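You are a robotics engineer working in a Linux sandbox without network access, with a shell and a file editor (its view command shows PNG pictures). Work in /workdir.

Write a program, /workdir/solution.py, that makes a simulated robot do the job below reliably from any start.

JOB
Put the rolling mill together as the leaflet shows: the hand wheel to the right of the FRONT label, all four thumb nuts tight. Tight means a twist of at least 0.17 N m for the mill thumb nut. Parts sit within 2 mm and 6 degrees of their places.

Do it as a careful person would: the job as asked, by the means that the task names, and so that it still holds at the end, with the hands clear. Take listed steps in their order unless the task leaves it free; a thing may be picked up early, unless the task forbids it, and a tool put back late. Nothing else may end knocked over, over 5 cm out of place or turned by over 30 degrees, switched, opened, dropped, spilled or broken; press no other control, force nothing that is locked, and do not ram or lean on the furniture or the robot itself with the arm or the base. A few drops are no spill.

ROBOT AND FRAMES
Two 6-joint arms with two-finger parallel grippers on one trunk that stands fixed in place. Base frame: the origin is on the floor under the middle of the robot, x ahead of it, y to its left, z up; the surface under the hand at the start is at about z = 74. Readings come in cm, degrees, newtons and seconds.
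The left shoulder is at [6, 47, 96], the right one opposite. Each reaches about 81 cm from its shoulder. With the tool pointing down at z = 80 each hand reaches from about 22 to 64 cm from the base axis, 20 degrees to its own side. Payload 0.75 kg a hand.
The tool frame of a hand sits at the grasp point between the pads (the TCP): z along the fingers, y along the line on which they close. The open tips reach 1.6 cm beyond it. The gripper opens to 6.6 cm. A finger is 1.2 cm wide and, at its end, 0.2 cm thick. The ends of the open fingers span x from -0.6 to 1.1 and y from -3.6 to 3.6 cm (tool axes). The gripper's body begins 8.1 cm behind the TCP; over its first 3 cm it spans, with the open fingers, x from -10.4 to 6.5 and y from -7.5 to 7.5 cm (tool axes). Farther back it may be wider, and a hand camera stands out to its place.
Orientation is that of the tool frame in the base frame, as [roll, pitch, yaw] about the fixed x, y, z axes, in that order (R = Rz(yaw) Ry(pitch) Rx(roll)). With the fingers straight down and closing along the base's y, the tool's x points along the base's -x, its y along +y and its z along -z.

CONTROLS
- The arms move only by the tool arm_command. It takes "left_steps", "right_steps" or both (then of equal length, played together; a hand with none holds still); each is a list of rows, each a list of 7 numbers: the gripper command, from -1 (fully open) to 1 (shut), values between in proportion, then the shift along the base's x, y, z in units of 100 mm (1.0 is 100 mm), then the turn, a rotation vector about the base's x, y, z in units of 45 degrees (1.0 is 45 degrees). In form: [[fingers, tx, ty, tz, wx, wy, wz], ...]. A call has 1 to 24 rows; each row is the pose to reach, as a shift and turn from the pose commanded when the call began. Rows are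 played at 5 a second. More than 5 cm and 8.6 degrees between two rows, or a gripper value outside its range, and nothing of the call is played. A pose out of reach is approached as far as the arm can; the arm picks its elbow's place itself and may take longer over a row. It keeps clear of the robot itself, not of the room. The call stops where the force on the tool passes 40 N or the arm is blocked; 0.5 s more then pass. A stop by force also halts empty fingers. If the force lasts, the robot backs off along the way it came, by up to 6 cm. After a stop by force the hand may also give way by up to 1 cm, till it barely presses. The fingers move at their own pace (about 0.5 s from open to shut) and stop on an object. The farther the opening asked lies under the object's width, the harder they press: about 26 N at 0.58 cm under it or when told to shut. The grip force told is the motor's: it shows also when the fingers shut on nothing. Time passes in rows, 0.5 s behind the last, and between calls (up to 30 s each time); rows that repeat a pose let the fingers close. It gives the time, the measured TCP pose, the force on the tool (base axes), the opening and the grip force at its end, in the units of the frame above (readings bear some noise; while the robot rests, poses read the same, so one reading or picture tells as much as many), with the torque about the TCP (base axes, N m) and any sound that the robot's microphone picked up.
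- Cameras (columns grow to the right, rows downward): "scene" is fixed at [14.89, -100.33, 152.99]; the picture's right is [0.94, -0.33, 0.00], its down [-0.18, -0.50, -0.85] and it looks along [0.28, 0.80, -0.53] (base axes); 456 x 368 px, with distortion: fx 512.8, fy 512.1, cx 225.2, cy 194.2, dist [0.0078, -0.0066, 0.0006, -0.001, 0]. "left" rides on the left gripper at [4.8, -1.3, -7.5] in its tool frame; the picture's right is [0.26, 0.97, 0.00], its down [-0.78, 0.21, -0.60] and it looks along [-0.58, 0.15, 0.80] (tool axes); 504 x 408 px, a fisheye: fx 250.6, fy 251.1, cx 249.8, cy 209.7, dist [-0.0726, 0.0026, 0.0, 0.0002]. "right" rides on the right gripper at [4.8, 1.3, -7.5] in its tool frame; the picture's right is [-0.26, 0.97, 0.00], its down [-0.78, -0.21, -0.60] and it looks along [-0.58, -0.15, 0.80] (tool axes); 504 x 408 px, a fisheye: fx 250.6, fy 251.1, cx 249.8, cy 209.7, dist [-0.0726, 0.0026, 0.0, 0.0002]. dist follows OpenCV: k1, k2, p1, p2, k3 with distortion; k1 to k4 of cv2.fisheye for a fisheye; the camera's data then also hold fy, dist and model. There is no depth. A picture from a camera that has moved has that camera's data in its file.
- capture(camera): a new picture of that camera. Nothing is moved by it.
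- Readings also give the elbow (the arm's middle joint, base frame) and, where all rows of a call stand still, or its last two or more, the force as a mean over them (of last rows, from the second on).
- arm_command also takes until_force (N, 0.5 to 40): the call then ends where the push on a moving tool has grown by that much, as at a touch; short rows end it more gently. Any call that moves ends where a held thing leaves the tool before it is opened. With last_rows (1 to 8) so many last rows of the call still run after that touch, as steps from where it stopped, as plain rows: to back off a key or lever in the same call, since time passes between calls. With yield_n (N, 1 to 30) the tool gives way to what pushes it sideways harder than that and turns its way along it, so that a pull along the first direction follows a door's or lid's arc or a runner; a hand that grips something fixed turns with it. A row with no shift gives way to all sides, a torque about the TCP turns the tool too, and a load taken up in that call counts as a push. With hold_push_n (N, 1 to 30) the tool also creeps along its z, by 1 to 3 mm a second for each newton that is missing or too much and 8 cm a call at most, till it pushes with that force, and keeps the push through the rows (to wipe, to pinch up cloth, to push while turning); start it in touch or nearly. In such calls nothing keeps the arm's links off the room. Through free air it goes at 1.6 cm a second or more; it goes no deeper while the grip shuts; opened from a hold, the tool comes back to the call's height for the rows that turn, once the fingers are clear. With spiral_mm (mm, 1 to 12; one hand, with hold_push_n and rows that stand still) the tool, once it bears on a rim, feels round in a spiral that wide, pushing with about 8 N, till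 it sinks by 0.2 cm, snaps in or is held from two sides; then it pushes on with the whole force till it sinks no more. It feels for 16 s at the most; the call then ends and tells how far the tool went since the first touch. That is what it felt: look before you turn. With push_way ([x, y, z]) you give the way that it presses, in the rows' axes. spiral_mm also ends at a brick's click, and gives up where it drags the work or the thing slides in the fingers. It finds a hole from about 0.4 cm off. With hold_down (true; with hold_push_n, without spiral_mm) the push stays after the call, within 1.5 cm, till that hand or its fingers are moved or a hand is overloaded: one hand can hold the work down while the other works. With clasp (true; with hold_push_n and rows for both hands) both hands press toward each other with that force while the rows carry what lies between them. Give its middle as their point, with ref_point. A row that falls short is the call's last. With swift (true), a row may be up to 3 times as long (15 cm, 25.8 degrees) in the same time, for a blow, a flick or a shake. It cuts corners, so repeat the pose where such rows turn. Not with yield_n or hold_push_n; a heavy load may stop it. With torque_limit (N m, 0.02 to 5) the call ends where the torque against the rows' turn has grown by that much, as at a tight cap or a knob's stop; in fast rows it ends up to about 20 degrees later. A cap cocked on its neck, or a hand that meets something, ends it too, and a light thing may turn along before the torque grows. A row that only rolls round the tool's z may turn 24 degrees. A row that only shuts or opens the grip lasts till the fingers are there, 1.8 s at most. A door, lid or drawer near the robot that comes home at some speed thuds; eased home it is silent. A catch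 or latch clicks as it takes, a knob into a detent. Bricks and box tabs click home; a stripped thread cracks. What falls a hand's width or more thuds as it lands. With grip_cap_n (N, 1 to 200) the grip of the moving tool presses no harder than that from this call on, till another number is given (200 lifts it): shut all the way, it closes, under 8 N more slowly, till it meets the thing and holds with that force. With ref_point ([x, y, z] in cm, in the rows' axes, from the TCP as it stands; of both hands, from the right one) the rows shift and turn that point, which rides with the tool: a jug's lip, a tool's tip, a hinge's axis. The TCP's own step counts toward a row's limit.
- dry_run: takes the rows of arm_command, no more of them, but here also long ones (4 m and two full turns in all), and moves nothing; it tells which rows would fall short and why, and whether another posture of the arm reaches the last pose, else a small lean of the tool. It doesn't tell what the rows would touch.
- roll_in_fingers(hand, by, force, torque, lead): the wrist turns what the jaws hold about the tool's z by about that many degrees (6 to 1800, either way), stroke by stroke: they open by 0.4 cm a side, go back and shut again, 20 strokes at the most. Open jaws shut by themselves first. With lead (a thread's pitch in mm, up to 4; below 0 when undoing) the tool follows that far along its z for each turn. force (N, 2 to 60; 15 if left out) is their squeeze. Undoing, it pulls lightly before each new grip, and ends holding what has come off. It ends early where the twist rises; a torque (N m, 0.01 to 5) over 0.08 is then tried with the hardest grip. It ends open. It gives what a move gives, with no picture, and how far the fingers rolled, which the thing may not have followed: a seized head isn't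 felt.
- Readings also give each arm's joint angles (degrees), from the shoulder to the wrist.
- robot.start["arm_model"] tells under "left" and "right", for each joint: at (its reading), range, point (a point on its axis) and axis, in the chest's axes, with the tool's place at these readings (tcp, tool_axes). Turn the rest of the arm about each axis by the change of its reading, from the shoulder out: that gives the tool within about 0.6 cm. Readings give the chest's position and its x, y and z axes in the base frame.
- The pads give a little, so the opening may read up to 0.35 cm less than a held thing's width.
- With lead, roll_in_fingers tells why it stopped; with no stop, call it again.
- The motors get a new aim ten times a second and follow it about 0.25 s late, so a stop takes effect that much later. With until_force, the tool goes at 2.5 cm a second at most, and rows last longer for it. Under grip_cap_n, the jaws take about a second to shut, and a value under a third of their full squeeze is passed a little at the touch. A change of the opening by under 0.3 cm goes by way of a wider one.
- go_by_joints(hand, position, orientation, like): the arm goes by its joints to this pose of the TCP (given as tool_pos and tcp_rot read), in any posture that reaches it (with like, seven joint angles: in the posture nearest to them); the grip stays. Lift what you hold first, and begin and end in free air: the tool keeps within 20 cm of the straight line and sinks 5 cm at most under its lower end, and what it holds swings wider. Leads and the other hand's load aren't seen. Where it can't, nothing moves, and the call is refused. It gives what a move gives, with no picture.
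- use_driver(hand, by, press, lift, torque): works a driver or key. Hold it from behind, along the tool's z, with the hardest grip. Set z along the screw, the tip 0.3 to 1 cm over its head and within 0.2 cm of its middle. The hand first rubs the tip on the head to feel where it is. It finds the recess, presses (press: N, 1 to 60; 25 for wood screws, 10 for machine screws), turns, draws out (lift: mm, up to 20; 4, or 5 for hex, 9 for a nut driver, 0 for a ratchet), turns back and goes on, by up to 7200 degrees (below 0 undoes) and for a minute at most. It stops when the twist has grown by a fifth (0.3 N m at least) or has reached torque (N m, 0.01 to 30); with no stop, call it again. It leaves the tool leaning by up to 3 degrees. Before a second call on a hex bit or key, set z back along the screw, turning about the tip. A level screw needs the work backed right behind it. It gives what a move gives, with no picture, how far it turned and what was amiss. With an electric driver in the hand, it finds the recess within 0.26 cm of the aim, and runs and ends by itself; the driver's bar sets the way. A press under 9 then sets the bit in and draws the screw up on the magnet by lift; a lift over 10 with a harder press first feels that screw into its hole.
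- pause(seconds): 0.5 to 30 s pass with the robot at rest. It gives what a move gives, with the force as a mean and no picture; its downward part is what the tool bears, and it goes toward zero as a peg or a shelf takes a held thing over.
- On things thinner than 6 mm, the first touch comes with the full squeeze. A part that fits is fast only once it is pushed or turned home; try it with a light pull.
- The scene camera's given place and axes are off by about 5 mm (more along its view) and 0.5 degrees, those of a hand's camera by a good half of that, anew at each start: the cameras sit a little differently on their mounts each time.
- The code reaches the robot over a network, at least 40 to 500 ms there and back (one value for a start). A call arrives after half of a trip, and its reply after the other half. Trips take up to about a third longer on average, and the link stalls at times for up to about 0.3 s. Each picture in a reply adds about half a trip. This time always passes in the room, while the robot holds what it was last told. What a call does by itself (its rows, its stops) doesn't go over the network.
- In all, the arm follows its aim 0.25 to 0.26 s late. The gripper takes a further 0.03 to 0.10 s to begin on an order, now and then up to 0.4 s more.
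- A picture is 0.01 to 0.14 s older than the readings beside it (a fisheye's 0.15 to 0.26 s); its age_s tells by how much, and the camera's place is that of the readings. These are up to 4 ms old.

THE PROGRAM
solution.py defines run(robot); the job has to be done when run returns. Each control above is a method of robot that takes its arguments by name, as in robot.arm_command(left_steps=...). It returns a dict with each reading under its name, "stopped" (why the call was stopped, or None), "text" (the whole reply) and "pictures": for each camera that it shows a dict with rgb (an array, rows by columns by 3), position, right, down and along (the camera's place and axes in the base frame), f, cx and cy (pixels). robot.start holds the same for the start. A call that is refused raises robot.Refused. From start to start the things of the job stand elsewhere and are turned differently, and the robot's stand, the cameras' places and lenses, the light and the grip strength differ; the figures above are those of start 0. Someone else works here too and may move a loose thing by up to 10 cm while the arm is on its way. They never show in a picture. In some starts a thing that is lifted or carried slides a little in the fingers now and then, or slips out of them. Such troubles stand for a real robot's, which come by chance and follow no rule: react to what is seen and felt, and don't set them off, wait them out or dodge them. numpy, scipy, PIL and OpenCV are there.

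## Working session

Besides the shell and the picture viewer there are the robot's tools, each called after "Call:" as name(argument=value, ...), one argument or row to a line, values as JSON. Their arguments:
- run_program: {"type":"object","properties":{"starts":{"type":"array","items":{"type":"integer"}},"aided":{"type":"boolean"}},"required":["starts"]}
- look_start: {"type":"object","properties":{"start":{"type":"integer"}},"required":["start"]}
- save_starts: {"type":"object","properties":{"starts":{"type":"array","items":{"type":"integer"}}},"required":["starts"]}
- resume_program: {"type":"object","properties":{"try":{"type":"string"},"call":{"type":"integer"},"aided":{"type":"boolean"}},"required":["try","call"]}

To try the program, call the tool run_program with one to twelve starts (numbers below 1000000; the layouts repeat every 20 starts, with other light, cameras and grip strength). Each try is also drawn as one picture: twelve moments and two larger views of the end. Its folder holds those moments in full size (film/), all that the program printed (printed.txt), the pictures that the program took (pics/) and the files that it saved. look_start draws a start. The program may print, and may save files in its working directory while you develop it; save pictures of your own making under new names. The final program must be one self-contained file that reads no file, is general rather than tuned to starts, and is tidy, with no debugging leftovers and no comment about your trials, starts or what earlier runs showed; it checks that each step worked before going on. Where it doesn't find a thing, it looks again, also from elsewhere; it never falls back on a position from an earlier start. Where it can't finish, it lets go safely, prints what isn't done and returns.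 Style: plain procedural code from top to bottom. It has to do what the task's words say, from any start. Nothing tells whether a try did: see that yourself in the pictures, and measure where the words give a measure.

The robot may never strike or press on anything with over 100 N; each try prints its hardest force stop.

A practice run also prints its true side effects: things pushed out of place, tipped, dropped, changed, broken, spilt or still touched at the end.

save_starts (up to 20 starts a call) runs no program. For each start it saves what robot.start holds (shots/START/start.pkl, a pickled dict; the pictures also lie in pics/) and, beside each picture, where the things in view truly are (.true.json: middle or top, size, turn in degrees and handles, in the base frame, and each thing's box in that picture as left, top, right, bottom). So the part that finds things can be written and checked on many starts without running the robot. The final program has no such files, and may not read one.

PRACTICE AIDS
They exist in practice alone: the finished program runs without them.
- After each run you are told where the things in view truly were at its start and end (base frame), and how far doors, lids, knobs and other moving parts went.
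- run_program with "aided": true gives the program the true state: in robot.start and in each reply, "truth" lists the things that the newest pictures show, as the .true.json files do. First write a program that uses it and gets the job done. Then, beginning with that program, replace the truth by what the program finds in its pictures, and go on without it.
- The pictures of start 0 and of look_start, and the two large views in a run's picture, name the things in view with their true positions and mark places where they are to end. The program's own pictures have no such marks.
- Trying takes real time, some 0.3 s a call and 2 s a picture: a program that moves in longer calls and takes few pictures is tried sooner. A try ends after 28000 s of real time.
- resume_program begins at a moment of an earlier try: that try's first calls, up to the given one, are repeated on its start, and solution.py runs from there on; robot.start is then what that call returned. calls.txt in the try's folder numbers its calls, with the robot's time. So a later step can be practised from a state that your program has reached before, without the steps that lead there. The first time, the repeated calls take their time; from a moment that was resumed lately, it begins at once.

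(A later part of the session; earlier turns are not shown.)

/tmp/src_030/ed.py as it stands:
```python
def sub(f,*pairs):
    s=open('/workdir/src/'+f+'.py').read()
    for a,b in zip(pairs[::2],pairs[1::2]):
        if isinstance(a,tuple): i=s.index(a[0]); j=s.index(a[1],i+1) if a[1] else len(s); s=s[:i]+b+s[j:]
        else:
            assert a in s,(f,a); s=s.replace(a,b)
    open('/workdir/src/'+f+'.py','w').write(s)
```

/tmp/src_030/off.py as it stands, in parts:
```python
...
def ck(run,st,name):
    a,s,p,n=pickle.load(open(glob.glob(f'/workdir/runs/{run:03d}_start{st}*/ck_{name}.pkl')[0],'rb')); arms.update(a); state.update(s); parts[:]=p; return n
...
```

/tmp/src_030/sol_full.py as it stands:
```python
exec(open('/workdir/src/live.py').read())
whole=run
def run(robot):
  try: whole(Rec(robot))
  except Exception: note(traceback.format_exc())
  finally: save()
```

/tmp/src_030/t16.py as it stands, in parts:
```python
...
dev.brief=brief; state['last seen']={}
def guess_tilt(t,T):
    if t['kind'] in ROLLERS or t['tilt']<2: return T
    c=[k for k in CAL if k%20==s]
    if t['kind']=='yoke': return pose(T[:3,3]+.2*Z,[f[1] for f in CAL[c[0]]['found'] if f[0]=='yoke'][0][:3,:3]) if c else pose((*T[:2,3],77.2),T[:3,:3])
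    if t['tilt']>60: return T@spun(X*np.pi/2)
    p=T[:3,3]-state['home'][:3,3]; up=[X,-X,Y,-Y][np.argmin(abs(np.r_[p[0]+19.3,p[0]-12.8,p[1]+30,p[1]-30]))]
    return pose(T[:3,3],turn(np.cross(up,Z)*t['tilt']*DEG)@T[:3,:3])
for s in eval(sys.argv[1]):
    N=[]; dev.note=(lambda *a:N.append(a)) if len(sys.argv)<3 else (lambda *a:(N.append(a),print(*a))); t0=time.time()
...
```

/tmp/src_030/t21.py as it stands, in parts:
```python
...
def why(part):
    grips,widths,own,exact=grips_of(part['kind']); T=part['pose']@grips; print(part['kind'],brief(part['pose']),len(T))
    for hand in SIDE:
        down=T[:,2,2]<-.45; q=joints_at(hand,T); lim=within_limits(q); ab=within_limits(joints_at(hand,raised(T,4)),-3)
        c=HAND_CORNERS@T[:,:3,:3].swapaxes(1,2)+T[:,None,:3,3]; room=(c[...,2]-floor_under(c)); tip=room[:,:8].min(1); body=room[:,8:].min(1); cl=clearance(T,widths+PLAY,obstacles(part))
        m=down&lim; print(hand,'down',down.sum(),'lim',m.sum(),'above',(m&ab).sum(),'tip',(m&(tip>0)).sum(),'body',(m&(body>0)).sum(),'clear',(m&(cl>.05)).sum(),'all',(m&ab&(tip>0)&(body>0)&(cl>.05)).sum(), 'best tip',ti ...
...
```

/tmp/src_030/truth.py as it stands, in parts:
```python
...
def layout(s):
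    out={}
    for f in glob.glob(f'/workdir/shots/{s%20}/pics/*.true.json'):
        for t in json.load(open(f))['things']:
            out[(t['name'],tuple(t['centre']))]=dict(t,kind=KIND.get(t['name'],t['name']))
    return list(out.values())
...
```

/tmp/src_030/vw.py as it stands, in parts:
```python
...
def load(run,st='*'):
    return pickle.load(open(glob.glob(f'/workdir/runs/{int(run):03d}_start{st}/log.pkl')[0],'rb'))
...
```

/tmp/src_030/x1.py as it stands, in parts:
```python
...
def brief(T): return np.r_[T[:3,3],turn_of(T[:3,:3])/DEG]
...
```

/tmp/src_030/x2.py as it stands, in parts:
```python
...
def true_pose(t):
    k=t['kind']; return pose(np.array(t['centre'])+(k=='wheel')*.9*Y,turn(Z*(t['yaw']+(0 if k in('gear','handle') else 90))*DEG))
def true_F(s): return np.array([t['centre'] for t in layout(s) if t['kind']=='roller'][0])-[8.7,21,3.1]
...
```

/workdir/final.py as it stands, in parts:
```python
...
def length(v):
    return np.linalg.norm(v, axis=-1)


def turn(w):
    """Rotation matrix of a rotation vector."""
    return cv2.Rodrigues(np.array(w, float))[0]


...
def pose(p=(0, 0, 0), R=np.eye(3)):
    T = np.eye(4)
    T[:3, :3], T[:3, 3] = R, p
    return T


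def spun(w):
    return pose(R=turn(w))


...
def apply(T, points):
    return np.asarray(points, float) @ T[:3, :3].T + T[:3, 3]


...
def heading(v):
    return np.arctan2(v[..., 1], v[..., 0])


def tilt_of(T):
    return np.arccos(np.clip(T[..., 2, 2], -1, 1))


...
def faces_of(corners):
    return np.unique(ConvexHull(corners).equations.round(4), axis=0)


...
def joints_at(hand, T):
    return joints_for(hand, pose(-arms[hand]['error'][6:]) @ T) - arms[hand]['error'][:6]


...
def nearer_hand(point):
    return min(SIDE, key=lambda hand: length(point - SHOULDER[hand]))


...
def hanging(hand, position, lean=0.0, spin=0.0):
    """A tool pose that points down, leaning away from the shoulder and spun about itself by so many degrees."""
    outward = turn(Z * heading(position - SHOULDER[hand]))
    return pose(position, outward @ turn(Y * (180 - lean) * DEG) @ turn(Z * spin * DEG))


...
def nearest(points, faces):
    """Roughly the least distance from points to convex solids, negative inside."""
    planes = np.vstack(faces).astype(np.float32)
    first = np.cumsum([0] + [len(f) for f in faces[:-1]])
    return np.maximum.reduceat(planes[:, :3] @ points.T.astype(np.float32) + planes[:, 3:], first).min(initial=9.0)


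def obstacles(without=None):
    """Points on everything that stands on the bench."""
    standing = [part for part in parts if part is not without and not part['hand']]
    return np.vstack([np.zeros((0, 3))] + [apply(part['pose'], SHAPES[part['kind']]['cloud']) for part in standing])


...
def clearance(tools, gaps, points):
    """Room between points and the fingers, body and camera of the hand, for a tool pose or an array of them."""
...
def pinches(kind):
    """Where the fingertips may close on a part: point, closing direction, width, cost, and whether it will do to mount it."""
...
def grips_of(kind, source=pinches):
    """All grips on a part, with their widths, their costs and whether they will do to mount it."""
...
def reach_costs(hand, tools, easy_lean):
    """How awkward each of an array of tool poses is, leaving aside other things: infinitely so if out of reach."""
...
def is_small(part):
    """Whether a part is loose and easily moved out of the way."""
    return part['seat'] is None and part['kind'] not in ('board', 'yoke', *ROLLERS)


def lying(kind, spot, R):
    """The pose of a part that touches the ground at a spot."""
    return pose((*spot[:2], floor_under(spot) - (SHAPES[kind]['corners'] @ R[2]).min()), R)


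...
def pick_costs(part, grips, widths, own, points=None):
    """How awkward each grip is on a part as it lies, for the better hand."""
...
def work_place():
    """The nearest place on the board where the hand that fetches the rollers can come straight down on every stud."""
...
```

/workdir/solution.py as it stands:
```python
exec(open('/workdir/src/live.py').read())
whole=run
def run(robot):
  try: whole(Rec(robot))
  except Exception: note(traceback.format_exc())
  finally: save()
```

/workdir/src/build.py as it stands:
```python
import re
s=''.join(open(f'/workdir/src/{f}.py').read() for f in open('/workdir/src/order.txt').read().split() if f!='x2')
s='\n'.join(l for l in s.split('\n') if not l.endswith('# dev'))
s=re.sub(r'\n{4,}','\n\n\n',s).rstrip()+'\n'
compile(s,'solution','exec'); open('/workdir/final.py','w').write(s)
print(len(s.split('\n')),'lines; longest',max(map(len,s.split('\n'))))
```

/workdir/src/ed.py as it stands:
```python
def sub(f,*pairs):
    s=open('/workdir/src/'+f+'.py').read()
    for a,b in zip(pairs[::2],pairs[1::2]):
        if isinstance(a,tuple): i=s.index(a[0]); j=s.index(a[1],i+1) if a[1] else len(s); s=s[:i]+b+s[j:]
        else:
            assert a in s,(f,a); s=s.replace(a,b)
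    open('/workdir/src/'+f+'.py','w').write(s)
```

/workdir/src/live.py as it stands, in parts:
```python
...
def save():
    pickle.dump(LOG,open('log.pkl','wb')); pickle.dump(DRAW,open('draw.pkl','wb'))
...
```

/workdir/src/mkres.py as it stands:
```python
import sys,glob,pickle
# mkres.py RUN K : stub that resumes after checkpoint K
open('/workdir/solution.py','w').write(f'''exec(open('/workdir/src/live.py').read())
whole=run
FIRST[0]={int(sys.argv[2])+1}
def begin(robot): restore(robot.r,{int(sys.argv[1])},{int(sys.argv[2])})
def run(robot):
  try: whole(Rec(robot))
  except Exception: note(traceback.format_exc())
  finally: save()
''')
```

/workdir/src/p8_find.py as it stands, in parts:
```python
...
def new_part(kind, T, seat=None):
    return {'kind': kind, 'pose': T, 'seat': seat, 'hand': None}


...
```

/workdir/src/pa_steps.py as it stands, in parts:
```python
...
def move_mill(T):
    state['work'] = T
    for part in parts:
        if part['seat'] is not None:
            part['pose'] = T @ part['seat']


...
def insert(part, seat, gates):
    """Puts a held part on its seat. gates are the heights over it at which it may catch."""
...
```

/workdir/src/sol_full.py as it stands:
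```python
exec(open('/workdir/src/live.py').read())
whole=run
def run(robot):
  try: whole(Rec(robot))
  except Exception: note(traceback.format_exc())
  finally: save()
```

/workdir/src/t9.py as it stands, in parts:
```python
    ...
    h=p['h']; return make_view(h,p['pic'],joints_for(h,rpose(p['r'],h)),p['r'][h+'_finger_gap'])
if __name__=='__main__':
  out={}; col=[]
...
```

```bash
cd /workdir/src; export OMP_NUM_THREADS=1 OPENBLAS_NUM_THREADS=1
cat > t30.py <<'EOF'
from off import *
dev.note=print
src=open('t21.py').read(); exec(src[src.index('def why'):src.index('ck(25')])
src=open('t16.py').read(); exec(src[src.index('def guess_tilt'):src.index('for s in eval')])
def setup(s_):
    global s; s=s_
    for h in SIDE: arms[h]=dict(error=np.zeros(9))
    state['home']=pose(true_F(s)); parts[:]=[new_part('frame',state['home'],pose()),new_part('board',state['home'])]+[new_part(t['kind'],guess_tilt(t,true_pose(t))) for t in layout(s) if t['kind']!='frame']
    state['work']=state['home']; move_mill(work_place())
if __name__=='__main__':
  setup(2)
  for t in layout(2): print(t['kind'],t['centre'],t['yaw'],t['tilt'])
  p=max((p for p in parts if p['kind']=='bronze'),key=lambda p:p['pose'][0,3]); why(p)
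  for src in (pinches,rough_pinches):
    g=grips_of('bronze',src); print(pick_costs(p,*g[:3]).min(),pick_costs(p,*g[:3],np.zeros((0,3))).min())
  for s_ in range(20):
    if s_==11: continue
    setup(s_); print(s_,[(p['kind'],p['pose'][:2,3].round(0).tolist(),round(tilt_of(p['pose'])/DEG),round(c,1)) for p in parts if is_small(p) and length((p['pose']-state['work'])[:2,3])>14 for c in [pick_costs(p,*grips_of(p['kind'])[:3]).min()] if c>3.5])
EOF
python3 t30.py; ls ../shots/2/pics
```

```text
bronze [46.0, 42.3, 74.8] 164.0 0
bronze [72.9, 22.9, 75.3] -169.0 22
wheel [60.4, 28.1, 77.9] -90.0 11
double [37.9, 28.6, 75.5] 3.0 0
double [37.7, -0.3, 75.5] -104.0 0
roller [67.7, 29.0, 77.9] -90.0 11
cap [62.1, 42.7, 75.2] -52.0 0
cap [49.5, -0.9, 76.0] -74.0 0
yoke [65.8, -21.4, 76.5] -34.0 9
gear [38.3, -16.8, 75.5] 85.0 11
gear [45.1, -26.9, 75.0] -20.0 0
handle [53.8, -15.6, 77.2] -93.0 0
nut [44.6, 15.3, 75.5] -113.0 0
nut [45.0, 8.2, 75.5] -90.0 0
nut [45.0, 2.4, 75.5] -90.0 0
nut [43.7, -5.8, 75.5] 110.0 0
bronze [ 72.9   22.9   75.3  -15.15  18.38 -77.96] 288
left down 100 lim 2 above 2 tip 2 body 0 clear 0 all 0 best tip -9.0
right down 100 lim 0 above 0 tip 0 body 0 clear 0 all 0 best tip -9.0
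inf inf
inf 4.781840607128185
0 []
1 [('double', [70.0, 18.0], 90, np.float64(inf))]
2 [('bronze', [73.0, 23.0], 22, np.float64(inf))]
3 []
4 []
5 []
6 []
7 []
8 []
9 [('bronze', [64.0, 12.0], 0, np.float64(4.0))]
10 []
12 []
13 []
14 [('bronze', [68.0, 10.0], 25, np.float64(4.2))]
15 [('cap', [69.0, 14.0], 17, np.float64(inf))]
16 []
17 []
18 [('bronze', [28.0, -2.0], 0, np.float64(inf))]
19 []
000_left.json
000_left.png
000_left.true.json
000_right.json
000_right.png
000_right.true.json
000_scene.json
000_scene.png
000_scene.true.json
```

```bash
cd /workdir; python3 -c "
from PIL import Image
import glob
f=[x for x in glob.glob('shots/2/pics/*scene*.png')][0]
im=Image.open(f); im.resize((1368,1104),Image.LANCZOS).save('v/a.png')"
```

```text
(no output)
```

View /workdir/v/a.png

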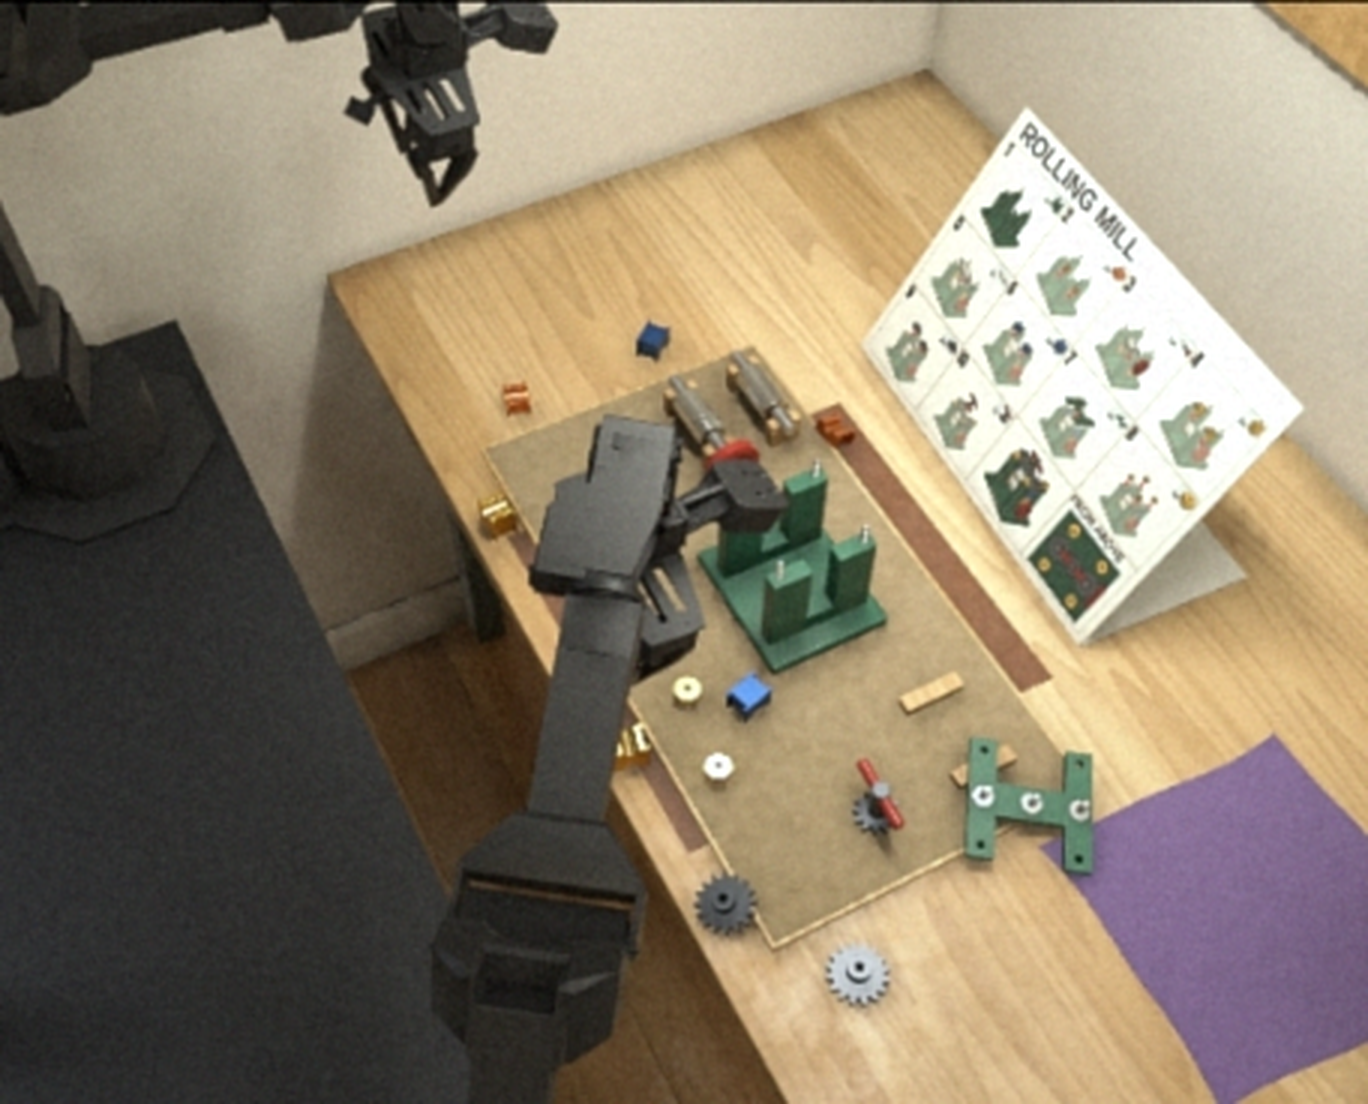

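```bash
cd /workdir/src; export OMP_NUM_THREADS=1 OPENBLAS_NUM_THREADS=1
cat > t31.py <<'EOF'
from t30 import *
setup(2)
p=max((p for p in parts if p['kind']=='bronze'),key=lambda p:p['pose'][0,3]); g=grips_of('bronze',rough_pinches)
for o in parts:
    if o is not p and length((o['pose']-p['pose'])[:2,3])<25: print(o['kind'],pick_costs(p,*g[:3],apply(o['pose'],SHAPES[o['kind']]['cloud'])).min())
c=pick_costs(p,*g[:3],np.zeros((0,3))); k=np.flatnonzero(c<np.inf); r=clearance(p['pose']@g[0][k],g[1][k]+PLAY,obstacles(p)); print(len(k),np.sort(r)[::-1][:10])
r=clearance(p['pose']@g[0][k],g[1][k]+.7,obstacles(p)); print(len(k),np.sort(r)[::-1][:10])
T0=p['pose']
for x in range(72,60,-2):
    row=[]
    for y in range(22,10,-2):
        p['pose']=lying('bronze',np.array([x,y,75.]),turn(Z*heading(T0[:,0])))
        row.append('%5.1f/%5.1f'%(pick_costs(p,*grips_of('bronze')[:3]).min(),pick_costs(p,*g[:3]).min()))
    print(x,*row)
EOF
python3 t31.py; cat ../shots/2/pics/000_scene.true.json | python3 -c "
import json,sys
d=json.load(sys.stdin)
for t in (d if isinstance(d,list) else d.get('things',d)): print(t)" | grep -i bronze | cut -c1-600
```

```text
board 6.784984312511368
wheel 8.262264241075009
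roller inf
cap 4.781840607128185
145 [-0.1  -0.33 -0.5  -0.54 -0.59 -0.6  -0.67 -0.69 -0.7  -0.76]
145 [-0.06 -0.4  -0.5  -0.54 -0.57 -0.6  -0.68 -0.7  -0.73 -0.75]
72   inf/  inf   inf/  inf   inf/  8.8   inf/  7.7   inf/  9.3   inf/  inf
70   inf/  7.0   inf/  inf   inf/  6.1   inf/  6.1   inf/  7.4   inf/  8.3
68   inf/  inf   inf/  8.6   inf/  5.6   inf/  5.2   inf/  6.1   inf/  5.9
66   3.7/  5.9   inf/  4.1   inf/  5.3   2.2/  3.5   4.1/  4.2   inf/  5.0
64   inf/  5.1   inf/  4.9   inf/  4.4   1.9/  3.2   2.2/  3.5   5.7/  3.8
62   inf/  6.5   inf/  4.1   4.5/  3.4   1.2/  2.5   1.6/  2.8   1.9/  3.5
{'name': 'bronze bearing block', 'centre': [46.0, 42.3, 74.8], 'size': [2.5, 3.4, 1.6], 'yaw': 164.0, 'tilt': 0, 'foot_top_z': [74.0, 75.6], 'box': [167, 127, 177, 139]}
{'name': 'bronze bearing block', 'centre': [72.9, 22.9, 75.3], 'size': [2.5, 3.4, 1.6], 'yaw': -169.0, 'tilt': 22, 'foot_top_z': [74.0, 76.6], 'box': [271, 137, 285, 150]}
```

```bash
cd /workdir/src; export OMP_NUM_THREADS=1 OPENBLAS_NUM_THREADS=1
cat > t32.py <<'EOF'
from t30 import *
def nudges(part):
    kind, middle = part['kind'], part['pose'][:3, 3]
    points, cloud, choices = obstacles(part), apply(part['pose'], SHAPES[kind]['cloud']), []
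    hand = nearer_hand(middle)
    tools = np.array([pose(np.r_[middle[:2], z]) @ spun(Z * side * DEG) @ pose(R=hanging(hand, middle, lean, spin)[:3, :3]) @ pose(-TIPS)
                      for z in (middle[2], middle[2]+.5) for side in (-30, -15, 0, 15, 30) for lean in range(0, 56, 5) for spin in range(-150, 151, 15)])
    for angle in range(0, 360, 20):
        way = turn(Z * angle * DEG)[:, 0]
        end = lying(kind, middle + 6 * way, part['pose'][:3, :3])
        onward = pick_costs({**part, 'pose': end}, *grips_of(kind, rough_pinches)[:3], points).min()
        out=[]
        for back in (2.5,3.5,4.5):
            path = [pose(d * way) @ tools for d in np.linspace(-back, 6.5 - back, 5)]
            cost = np.maximum(reach_costs(hand, path[0], 35), reach_costs(hand, path[-1], 35))
            k = np.flatnonzero(cost < np.inf)
            if len(k):
              room = np.min([clearance(T[k], 0, points) for T in path] + [clearance(path[0][k], 0, cloud)], 0)
              j=room.argmax(); out.append('%.2f z%.1f'%(room[j],apply(path[0][k[j]],TIPS)[2]))
        print(angle, round(onward,1), out)
setup(2)
p=max((p for p in parts if p['kind']=='bronze'),key=lambda p:p['pose'][0,3]); nudges(p)
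EOF
time python3 t32.py
```

```text
0 inf ['-0.91 z75.8', '-0.90 z75.8']
20 inf ['-1.23 z75.8', '-0.90 z75.8', '-0.76 z75.8']
40 inf ['-0.69 z75.8', '-0.67 z75.8', '-0.48 z75.8']
60 8.3 ['-0.44 z75.8', '-0.28 z75.8', '-0.28 z75.8']
80 6.6 ['-0.37 z75.8', '-0.42 z75.8', '-0.49 z75.8']
100 7.0 ['-0.74 z75.8', '-0.84 z75.8', '-0.66 z75.8']
120 inf ['-0.90 z75.8', '-0.93 z75.8']
140 8.1 ['-0.90 z75.8']
160 6.5 ['-0.88 z75.8']
180 6.8 ['-0.87 z75.8']
200 5.5 ['-0.89 z75.8', '-0.97 z75.8']
220 5.3 ['-0.51 z75.8', '-0.83 z75.8', '-0.68 z75.8']
240 5.0 ['-0.28 z75.8', '-0.40 z75.8', '-0.51 z75.8']
260 7.3 ['-0.47 z75.8', '-0.36 z75.8', '-0.35 z75.8']
280 inf ['-0.67 z75.8', '-0.83 z75.8', '-0.74 z75.8']
300 inf ['-0.95 z75.8', '-0.89 z75.8', '-0.87 z75.8']
320 inf ['-0.91 z75.8', '-0.90 z75.8']
340 inf ['-0.91 z75.8', '-0.87 z75.8']
real	0m6.998s
user	0m6.423s
sys	0m0.551s
```

```bash
cd /workdir/src; export OMP_NUM_THREADS=1 OPENBLAS_NUM_THREADS=1
cat > t33.py <<'EOF'
from t30 import *
setup(2)
p=max((p for p in parts if p['kind']=='bronze'),key=lambda p:p['pose'][0,3])
print(brief(p['pose']),[brief(f[1]) for k in CAL if k%20==2 for f in CAL[k]['found'] if f[0]=='bronze'])
def many(kind):
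    chance, rows = np.random.default_rng(1), pinches(kind)
    for point, axis, width, cost, _ in rows * (1500 // len(rows)):
        skew, shift = (np.cross(axis, chance.uniform(-size, size, 3)) for size in (24 * DEG, 0.4 * width))
        if nearest(np.array([point + shift]), [faces_of(SHAPES[kind]['corners'])]) < -0.35:
            yield point + shift, turn(skew) @ axis, width + 1.6 * length(skew), cost + 1 + 5 * length(skew) + 3 * length(shift), False
g=grips_of('bronze',many)
c=reach_costs('left',p['pose']@g[0],35)+g[2]; k=np.flatnonzero(c<np.inf); r=clearance(p['pose']@g[0][k],g[1][k]+PLAY,obstacles(p))
for j in np.argsort(-r)[:14]:
    G=g[0][k[j]]; print(round(r[j],2),round(c[k[j]],1),apply(G,TIPS),G[:3,1],round(180-tilt_of(p['pose']@G)/DEG),joints_at('left',p['pose']@G)//DEG)
parts[:]=[o for o in parts if o['kind']!='roller']; r=clearance(p['pose']@g[0][k],g[1][k]+PLAY,obstacles(p))
for j in np.argsort(c[k]+99*(r<.1))[:5]:
    G=g[0][k[j]]; print(round(r[j],2),round(c[k[j]],1),apply(G,TIPS),G[:3,1],round(180-tilt_of(p['pose']@G)/DEG),joints_at('left',p['pose']@G)//DEG)
EOF
time python3 t33.py
```

```text
[ 72.9   22.9   75.3  -15.15  18.38 -77.96] [array([ 71.88,  24.1 ,  75.32, -15.01,  17.83, -78.38]), array([  44.78,   43.12,   74.81,    0.73,   -0.71, -105.14])]
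0.24 9.1 [ 0.   -0.69  0.38] [-0.91  0.4   0.08] 34 [21. 69. 34. -6. 42. 10.]
0.11 10.0 [0.   0.79 0.08] [-0.9   0.39  0.18] 39 [ 21.  69.  36. -14.  35.  12.]
-0.1 7.9 [ 0.   -0.69  0.38] [-0.91  0.4   0.08] 39 [21. 64. 45. -9. 31. 14.]
-0.1 9.6 [ 0.   -0.78  0.06] [-0.89  0.39  0.24] 34 [ 23.  69.  34. -15.  44.  11.]
-0.12 8.5 [ 0.   -0.78  0.06] [-0.89  0.39  0.24] 39 [ 23.  65.  45. -19.  32.  15.]
-0.26 8.9 [0.   0.79 0.08] [-0.9   0.39  0.18] 44 [ 21.  66.  46. -20.  25.  18.]
-0.34 8.8 [ 0.   -0.03  0.16] [-0.91  0.36  0.22] 39 [ 23.  68.  39. -20.  36.  17.]
-0.35 7.5 [ 0.    0.33 -0.08] [-0.88  0.35  0.33] 45 [ 24.  66.  46. -34.  28.  25.]
-0.35 9.1 [ 0.   -0.28  0.38] [-0.9   0.35  0.27] 39 [ 23.  67.  39. -23.  37.  18.]
-0.41 9.5 [ 0.   -0.28  0.38] [ 0.9  -0.35 -0.27] 39 [  23.   66.   43.  -25.   34. -160.]
-0.47 8.1 [ 0.   -0.28  0.38] [-0.9   0.35  0.27] 44 [ 23.  64.  49. -31.  27.  26.]
-0.53 8.0 [ 0.   -0.55 -0.19] [-0.94  0.34 -0.02] 33 [21. 69. 35. -6. 42. 17.]
-0.54 8.9 [ 0.   -0.78  0.06] [-0.89  0.39  0.24] 44 [ 23.  62.  53. -27.  23.  23.]
-0.55 9.7 [ 0.   -0.69  0.38] [-0.91  0.4   0.08] 44 [ 21.  62.  53. -15.  21.  19.]
0.14 6.4 [ 0.   -0.04 -0.12] [-0.94  0.26 -0.22] 35 [19. 69. 35. -1. 39. 24.]
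0.17 7.2 [ 0.   -0.26  0.07] [-0.94  0.29 -0.19] 35 [19. 69. 36.  0. 40. 21.]
0.21 7.6 [ 0.   -0.37  0.3 ] [-0.96  0.24 -0.16] 34 [21. 69. 33. -6. 42. 27.]
0.37 7.8 [ 0.   -0.03 -0.05] [-0.88  0.34 -0.34] 38 [16. 68. 39. 16. 36. 11.]
0.19 8.2 [ 0.   -0.15 -0.29] [-0.9   0.33 -0.29] 37 [17. 68. 39. 11. 36. 14.]
real	0m8.446s
user	0m8.117s
sys	0m0.324s
```

```bash
cd /workdir/src; export OMP_NUM_THREADS=1 OPENBLAS_NUM_THREADS=1
cat > /tmp/e1.py <<'EOF'
import sys; sys.path.insert(0,'/workdir/src')
from ed import sub
sub('p9_plan','rows * (300 // len(rows))','rows * (900 // len(rows))','(24 * DEG, 0.2 * width)','(32 * DEG, 0.3 * width)')
sub('pb_run','for tries in range(6):\n        try','for tries in range(9):\n        try')
EOF
python3 /tmp/e1.py; python3 t16.py "[2,1,15]" & python3 t16.py "[18,10]"; wait; python3 t16.py "[2]" v | cut -c1-170
```

```text
18 [38.  8.] 5| doL(10.5) yoR(18.0) geR!(30) 13
2 [45. 15.] 4| brL(19.7) yoR!(55) geL!(35) geR(6.8) haR(6.4) 15
10 [40. 10.] 4| caL(10.4) yoR!(30) geR!(35) haR!(30) 9
1 [40. 10.] 7| doL(15.7) yoR!(30) geR(6.6) haR!(30) 25
15 [40. 10.] 5| brL(10.3) caL(14.3) yoR!(30) geR(6.9) haR!(30) 17
plan cap [49.5 -0.9 76.   0.   0.  16. ] cost 10.0 right [ 48.56  -2.    75.97   0.     0.   -30.  ] lean 30 30 3.0 6
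plan nut [ 44.6  15.3  75.5   0.    0.  -23. ] cost 5.1 left [49.4 28.  75.5  0.   0.  60. ] lean 0 0 2.35 35
plan nut [45.   8.2 75.5  0.   0.   0. ] cost 5.5 left [44.9 32.5 75.5  0.   0.  60. ] lean 0 0 2.35 18
plan nut [45.   2.4 75.5  0.   0.   0. ] cost 5.9 left [43.4  1.  75.5  0.   0.   0. ] lean 5 5 2.35 18
plan bronze [ 72.9   22.9   75.3  -15.15  18.38 -77.96] cost inf left seat lean 22 0 2.45 0
plan bronze [ 72.9   22.9   75.3  -15.15  18.38 -77.96] cost 19.7 left [  57.56   49.     74.78   -0.     -0.   -150.  ] lean 35 56 3.9411233967525927 13
plan bronze [  57.56   49.     74.78   -0.     -0.   -150.  ] cost 1.5 left seat lean 0 0 2.45 3
plan bronze [  46.    42.3   74.8   -0.    -0.  -106. ] cost 1.5 left seat lean 0 0 2.45 3
plan wheel [60.4 29.  77.9  0.   0.   0. ] cost 0.8 left seat lean 10 10 3.0 9
plan double [ 37.7  -0.3  75.5   0.    0.  -14. ] cost 1.4 left seat lean 0 0 2.45 3
plan double [37.9 28.6 75.5  0.   0.  93. ] cost 1.2 left seat lean 0 0 2.45 3
plan roller [67.7 29.  77.9  0.   0.   0. ] cost 0.4 left seat lean 18 0 3.0 2
plan cap [ 48.56  -2.    75.97   0.     0.   -30.  ] cost 3.8 left seat lean 20 20 2.45 3
plan cap [62.1 42.7 75.2  0.   0.  38. ] cost 1.9 left seat lean 0 0 2.45 3
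plan yoke [ 65.8  -21.4   76.7    7.93  -3.67  55.82] cost 17.2 right seat lean 50 55 3.0 2
plan nut [43.4  1.  75.5  0.   0.   0. ] cost 0.2 left seat lean 5 5 2.35 2
plan nut [49.4 28.  75.5  0.   0.  60. ] cost 0.1 left seat lean 0 0 2.35 2
plan nut [  43.7   -5.8   75.5   -0.    -0.  -160. ] cost 2.1 left seat lean 20 20 2.35 2
plan nut [44.9 32.5 75.5  0.   0.  60. ] cost 0.0 left seat lean 0 0 2.35 2
plan gear [ 38.3  -16.8   75.5   -8.16  -8.9   84.72] cost 5.8 left seat lean 40 35 2.0 5
plan gear [ 45.1 -26.9  75.    0.    0.  -20. ] cost 6.8 right [ 42.99   1.    75.8    0.     0.   -60.  ] lean 10 10 2.0 13
plan gear [ 42.99   1.    75.8    0.     0.   -60.  ] cost 0.6 left seat lean 5 5 2.0 2
plan handle [ 53.8 -15.6  77.2  -0.   -0.  -93. ] cost 6.4 right [ 45.08  -0.5   77.2   -0.    -0.   -90.  ] lean 10 10 1.6 3
plan handle [ 45.08  -0.5   77.2   -0.    -0.   -90.  ] cost 1.0 left seat lean 15 15 1.6 2
2 [45. 15.] 4| brL(19.7) yoR!(55) geL!(35) geR(6.8) haR(6.4) 14
```

```bash
cd /workdir
cp src/sol_full.py solution.py; cp -r src /tmp/src_032
```

```text
(no output)
```

Call:
run_program(
  starts=[142,148,153,151,154,147],
  aided=true,
)

```text
start 142: the program ran to its end; ended at 1777 s after 1091 calls; force stops 1, the hardest at 40 N; side effects: none; picture: runs/032_start142/film.png
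truly, at the start (base frame, cm): bronze bearing block middle [46.0, 42.3, 74.8], turned 164.0 degrees; bronze bearing block middle [72.9, 22.9, 75.3], turned -169.0 degrees; hand wheel roller middle [60.4, 28.1, 77.9], turned -90.0 degrees; double bearing block middle [37.9, 28.6, 75.5], turned 3.0 degrees; double bearing block middle [37.7, -0.3, 75.5], turned -104.0 degrees; plain roller middle [67.7, 29.0, 77.9], turned -90.0 degrees; blue bearing cap middle [62.1, 42.7, 75.2], turned -52.0 degrees; blue bearing cap middle [49.5, -0.9, 76.0], turned -74.0 degrees; mill yoke middle [65.8, -21.4, 76.5], turned -34.0 degrees; adjusting gear middle [38.3, -16.8, 75.5], turned 85.0 degrees; adjusting gear middle [45.1, -26.9, 75.0], turned -20.0 degrees; gap handle middle [53.8, -15.6, 77.2], turned -93.0 degrees; mill thumb nut middle [44.6, 15.3, 75.5], turned -113.0 degrees; mill thumb nut middle [45.0, 8.2, 75.5], turned -90.0 degrees; mill thumb nut middle [45.0, 2.4, 75.5], turned -90.0 degrees; mill thumb nut middle [43.7, -5.8, 75.5], turned 110.0 degrees
truly, at the end (base frame, cm): hand wheel roller middle [57.5, 7.1, 79.7], turned -97.0 degrees; double bearing block middle [57.1, 3.9, 81.3], turned -97.0 degrees; plain roller middle [57.6, 8.1, 82.8], turned -97.0 degrees; blue bearing cap middle [57.1, 3.9, 84.1], turned 83.0 degrees; mill yoke middle [57.7, 8.1, 86.7], turned 83.0 degrees; adjusting gear middle [57.2, 3.9, 87.4], turned -19.0 degrees; adjusting gear middle [58.2, 12.3, 87.4], turned 116.0 degrees; gap handle middle [57.7, 8.1, 88.8], turned -98.0 degrees; mill thumb nut middle [53.8, 12.7, 86.9], turned -66.0 degrees; mill thumb nut middle [62.4, 11.7, 86.9], turned -120.0 degrees; mill thumb nut middle [52.9, 4.3, 86.9], turned -84.0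 degrees; mill thumb nut middle [61.4, 3.3, 86.9], turned 38.0 degrees
Trying again, because the nut is not where it was.
Trying again, because the arm was stopped on its way.
Trying again, because the nut slipped from the fingers.
The mill is assembled.

start 148: the program ran to its end; ended at 1009 s after 683 calls; force stops 0; side effects: mill frame was pushed out of place; picture: runs/032_start148/film.png
truly, at the start (base frame, cm): bronze bearing block middle [35.6, 17.9, 75.6], turned 146.0 degrees; bronze bearing block middle [44.5, 29.4, 75.6], turned 85.0 degrees; hand wheel roller middle [55.4, 23.1, 77.9], turned -90.0 degrees; double bearing block middle [39.7, 42.5, 75.5], turned -163.0 degrees; double bearing block middle [57.0, 34.7, 75.9], turned -180.0 degrees; plain roller middle [62.7, 24.0, 77.9], turned -90.0 degrees; blue bearing cap middle [38.5, -13.6, 76.0], turned -111.0 degrees; blue bearing cap middle [47.2, 40.3, 75.2], turned 1.0 degrees; mill yoke middle [61.1, -13.6, 77.1], turned 133.0 degrees; adjusting gear middle [43.2, -25.3, 75.8], turned -113.0 degrees; adjusting gear middle [54.5, -31.4, 75.0], turned 156.0 degrees; gap handle middle [32.8, 0.9, 76.4], turned 118.0 degrees; mill thumb nut middle [40.0, 9.0, 75.5], turned -90.0 degrees; mill thumb nut middle [40.0, 3.2, 75.5], turned -90.0 degrees; mill thumb nut middle [40.0, -2.6, 75.5], turned -90.0 degrees; mill thumb nut middle [40.0, -8.4, 75.5], turned -90.0 degrees
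truly, at the end (base frame, cm): hand wheel roller middle [40.3, 8.9, 79.7], turned -88.0 degrees; double bearing block middle [40.1, 14.0, 81.3], turned -88.0 degrees; double bearing block middle [40.4, 5.6, 81.3], turned -88.0 degrees; plain roller middle [40.2, 9.8, 82.8], turned -88.0 degrees; blue bearing cap middle [40.4, 5.6, 84.1], turned 93.0 degrees; blue bearing cap middle [53.5, 39.8, 75.2], turned -3.0 degrees; mill yoke middle [61.0, -13.6, 77.1], turned 133.0 degrees; adjusting gear middle [43.1, -25.3, 75.8], turned -113.0 degrees; adjusting gear middle [54.5, -31.4, 75.0], turned 156.0 degrees; gap handle middle [47.6, 22.8, 77.2], turned 120.0 degrees; mill thumb nut middle [36.9, 30.4, 75.5], turned -147.0 degrees; mill thumb nut middle [38.6, 34.8, 74.7], turned -90.0 degrees; mill thumb nut middle [36.9, -3.7, 75.5], turned -148.0 degrees; mill thumb nut middle [39.9, -8.4, 75.5], turned -90.0 degrees; mill frame middle [40.3, 9.8, 81.1], turned -88.0 degrees
Trying again, because the double is not where it was.
Trying again, because the cap has shifted in the fingers.
Trying again, because the cap has shifted in the fingers.
Trying again, because the cap has shifted in the fingers.
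Trying again, because the cap has shifted in the fingers.
Trying again, because the cap has shifted in the fingers.
Trying again, because the cap has shifted in the fingers.
Trying again, because the cap has shifted in the fingers.
Trying again, because the cap has shifted in the fingers.
Trying again, because the cap has shifted in the fingers.
Not done: mounting a cap, mounting a yoke, mounting a nut, mounting a nut, mounting a nut, mounting a nut, tightening a nut, tightening a nut, tightening a nut, tightening a nut, mounting a gear, mounting a gear, mounting a handle, putting the mill back.

start 153: the program ran to its end; ended at 1698 s after 1068 calls; force stops 0; side effects: none; picture: runs/032_start153/film.png
truly, at the start (base frame, cm): bronze bearing block middle [44.7, 36.7, 74.8], turned -65.0 degrees; bronze bearing block middle [35.7, 32.5, 75.6], turned 33.0 degrees; hand wheel roller middle [55.4, 23.1, 77.9], turned -90.0 degrees; double bearing block middle [33.1, 4.0, 75.9], turned -32.0 degrees; double bearing block middle [55.2, 34.3, 76.0], turned 47.0 degrees; plain roller middle [62.7, 24.0, 77.9], turned -90.0 degrees; blue bearing cap middle [37.2, 14.1, 76.0], turned -102.0 degrees; blue bearing cap middle [44.6, -5.1, 76.0], turned -151.0 degrees; mill yoke middle [62.0, -13.4, 77.1], turned -37.0 degrees; adjusting gear middle [43.0, -28.5, 75.5], turned 91.0 degrees; adjusting gear middle [51.2, -28.9, 75.5], turned -125.0 degrees; gap handle middle [33.1, -18.3, 76.8], turned 179.0 degrees; mill thumb nut middle [40.0, 9.0, 75.5], turned -90.0 degrees; mill thumb nut middle [42.0, 4.7, 75.5], turned 30.0 degrees; mill thumb nut middle [40.0, -2.6, 75.5], turned -90.0 degrees; mill thumb nut middle [40.0, -8.4,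 75.5], turned -90.0 degrees
truly, at the end (base frame, cm): hand wheel roller middle [52.3, 1.9, 79.7], turned -97.0 degrees; double bearing block middle [51.9, -1.5, 81.3], turned 83.0 degrees; plain roller middle [52.4, 2.8, 82.8], turned -97.0 degrees; blue bearing cap middle [51.9, -1.5, 84.1], turned 83.0 degrees; mill yoke middle [52.5, 2.7, 86.7], turned -97.0 degrees; adjusting gear middle [52.0, -1.4, 87.4], turned -153.0 degrees; adjusting gear middle [52.9, 6.9, 87.4], turned 6.0 degrees; gap handle middle [52.5, 2.7, 88.8], turned 83.0 degrees; mill thumb nut middle [48.7, 7.3, 86.9], turned -84.0 degrees; mill thumb nut middle [57.2, 6.3, 86.9], turned 76.0 degrees; mill thumb nut middle [56.2, -2.0, 86.9], turned -131.0 degrees; mill thumb nut middle [47.7, -1.0, 86.9], turned 52.0 degrees
Trying again, because the cap is not where it was.
The mill is assembled.

start 151: the program ran to its end; ended at 2057 s after 1072 calls; force stops 1, the hardest at 44 N; side effects: none; picture: runs/032_start151/film.png
truly, at the start (base frame, cm): bronze bearing block middle [29.1, 19.6, 75.4], turned 162.0 degrees; bronze bearing block middle [34.6, 17.0, 75.6], turned -23.0 degrees; hand wheel roller middle [50.4, 23.1, 77.9], turned -90.0 degrees; double bearing block middle [28.0, 4.2, 75.5], turned -156.0 degrees; double bearing block middle [59.2, 6.9, 76.3], turned -16.0 degrees; plain roller middle [57.7, 24.0, 77.9], turned -90.0 degrees; blue bearing cap middle [50.5, 34.8, 75.6], turned 121.0 degrees; blue bearing cap middle [35.3, 27.5, 76.0], turned -141.0 degrees; mill yoke middle [48.9, -28.2, 76.3], turned 105.0 degrees; adjusting gear middle [61.3, -15.6, 75.8], turned 88.0 degrees; adjusting gear middle [27.6, -15.4, 75.4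], turned -123.0 degrees; gap handle middle [60.0, -24.4, 77.2], turned -66.0 degrees; mill thumb nut middle [36.4, 11.5, 75.5], turned 53.0 degrees; mill thumb nut middle [35.0, 3.2, 75.5], turned -90.0 degrees; mill thumb nut middle [36.2, -3.4, 75.5], turned -75.0 degrees; mill thumb nut middle [36.0, -11.8, 75.5], turned 167.0 degrees
truly, at the end (base frame, cm): hand wheel roller middle [47.6, 1.9, 79.7], turned -98.0 degrees; double bearing block middle [47.1, -1.3, 81.3], turned 83.0 degrees; plain roller middle [47.7, 2.9, 82.8], turned -98.0 degrees; blue bearing cap middle [47.2, -1.2, 84.1], turned -97.0 degrees; mill yoke middle [47.8, 2.9, 86.7], turned -97.0 degrees; adjusting gear middle [48.3, 7.1, 87.4], turned 139.0 degrees; adjusting gear middle [47.2, -1.2, 87.4], turned 138.0 degrees; gap handle middle [47.7, 3.0, 88.8], turned -98.0 degrees; mill thumb nut middle [44.0, 7.6, 86.9], turned -69.0 degrees; mill thumb nut middle [52.5, 6.5, 86.9], turned -82.0 degrees; mill thumb nut middle [51.4, -1.8, 86.9], turned 45.0 degrees; mill thumb nut middle [42.9, -0.7, 86.9], turned 156.0 degrees; purple cloth middle [67.7, -42.4, 74.0], its own corners [[54.9, -29.3, 74.1], [54.4, -54.2, 74.1], [79.7, -54.9, 74.1], [80.1, -30.0, 74.2]], 100% lying open
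Trying again, because the nut sits badly in the fingers.
Trying again, because the nut slipped from the fingers.
Trying again, because the arm was stopped on its way.
The mill is assembled.

start 154: the program ran to its end; ended at 1851 s after 974 calls; force stops 0; side effects: none; picture: runs/032_start154/film.png
truly, at the start (base frame, cm): bronze bearing block middle [35.7, 25.8, 75.6], turned 106.0 degrees; bronze bearing block middle [67.8, 10.0, 75.3], turned -8.0 degrees; hand wheel roller middle [55.4, 23.1, 77.9], turned -90.0 degrees; double bearing block middle [55.3, 34.8, 75.9], turned -72.0 degrees; double bearing block middle [48.0, -10.7, 76.3], turned -124.0 degrees; plain roller middle [62.7, 24.0, 77.9], turned -90.0 degrees; blue bearing cap middle [37.7, 19.2, 76.0], turned -108.0 degrees; blue bearing cap middle [34.5, 38.4, 75.2], turned -94.0 degrees; mill yoke middle [59.5, -17.0, 77.1], turned -90.0 degrees; adjusting gear middle [48.6, -19.2, 75.8], turned 48.0 degrees; adjusting gear middle [34.6, -26.9, 75.7], turned 13.0 degrees; gap handle middle [54.7, -30.1, 76.4], turned 152.0 degrees; mill thumb nut middle [41.7, 9.1, 75.5], turned 133.0 degrees; mill thumb nut middle [40.0, 3.2, 75.5], turned -90.0 degrees; mill thumb nut middle [40.0, -2.6, 75.5], turned -90.0 degrees; mill thumb nut middle [40.6, -7.3, 75.5], turned -7.0 degrees
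truly, at the end (base frame, cm): hand wheel roller middle [52.5, 2.4, 79.7], turned -96.0 degrees; double bearing block middle [52.1, -0.8, 81.3], turned 84.0 degrees; plain roller middle [52.5, 3.5, 82.8], turned -96.0 degrees; blue bearing cap middle [52.1, -0.7, 84.1], turned -96.0 degrees; mill yoke middle [52.6, 3.4, 86.7], turned -95.0 degrees; adjusting gear middle [52.2, -0.7, 87.4], turned 28.0 degrees; adjusting gear middle [52.9, 7.6, 87.4], turned -152.0 degrees; gap handle middle [52.5, 3.4, 88.8], turned -96.0 degrees; mill thumb nut middle [48.7, 8.0, 86.9], turned 57.0 degrees; mill thumb nut middle [57.3, 7.2, 86.9], turned -85.0 degrees; mill thumb nut middle [56.4, -1.2, 86.9], turned 15.0 degrees; mill thumb nut middle [47.9, -0.4, 86.9], turned 55.0 degrees
The mill is assembled.

start 147: the program ran to its end; ended at 1664 s after 1031 calls; force stops 0; side effects: none; picture: runs/032_start147/film.png
truly, at the start (base frame, cm): bronze bearing block middle [39.7, 25.0, 75.6], turned 145.0 degrees; bronze bearing block middle [63.4, 8.3, 75.6], turned -17.0 degrees; hand wheel roller middle [55.4, 23.1, 77.9], turned -90.0 degrees; double bearing block middle [35.2, -10.2, 76.3], turned 170.0 degrees; double bearing block middle [44.4, 14.0, 76.3], turned -70.0 degrees; plain roller middle [62.7, 24.0, 77.9], turned -90.0 degrees; blue bearing cap middle [63.9, 38.7, 75.2], turned -154.0 degrees; blue bearing cap middle [47.7, 40.7, 75.2], turned 47.0 degrees; mill yoke middle [64.5, -24.0, 76.6], turned 88.0 degrees; adjusting gear middle [50.9, -11.7, 75.8], turned 20.0 degrees; adjusting gear middle [51.0, -24.2, 75.8], turned -1.0 degrees; gap handle middle [36.8, -24.4, 77.2], turned 170.0 degrees; mill thumb nut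 middle [42.0, 8.4, 75.5], turned -167.0 degrees; mill thumb nut middle [40.0, 3.2, 75.5], turned -90.0 degrees; mill thumb nut middle [40.0, -2.6, 75.5], turned -90.0 degrees; mill thumb nut middle [41.3, -11.3, 75.5], turned 157.0 degrees
truly, at the end (base frame, cm): hand wheel roller middle [52.5, 2.1, 79.7], turned -96.0 degrees; double bearing block middle [52.2, -1.1, 81.3], turned -96.0 degrees; plain roller middle [52.6, 3.1, 82.8], turned -96.0 degrees; blue bearing cap middle [52.2, -1.1, 84.1], turned 84.0 degrees; mill yoke middle [52.6, 3.1, 86.7], turned -97.0 degrees; adjusting gear middle [52.1, -1.1, 87.4], turned -62.0 degrees; adjusting gear middle [53.1, 7.3, 87.4], turned 48.0 degrees; gap handle middle [52.6, 3.1, 88.8], turned 84.0 degrees; mill thumb nut middle [48.8, 7.7, 86.9], turned 87.0 degrees; mill thumb nut middle [57.4, 6.7, 86.9], turned -116.0 degrees; mill thumb nut middle [56.5, -1.6, 86.9], turned 163.0 degrees; mill thumb nut middle [47.9, -0.7, 86.9], turned -153.0 degrees
Trying again, because the wheel is not seen on its seat.
The mill is assembled.
```

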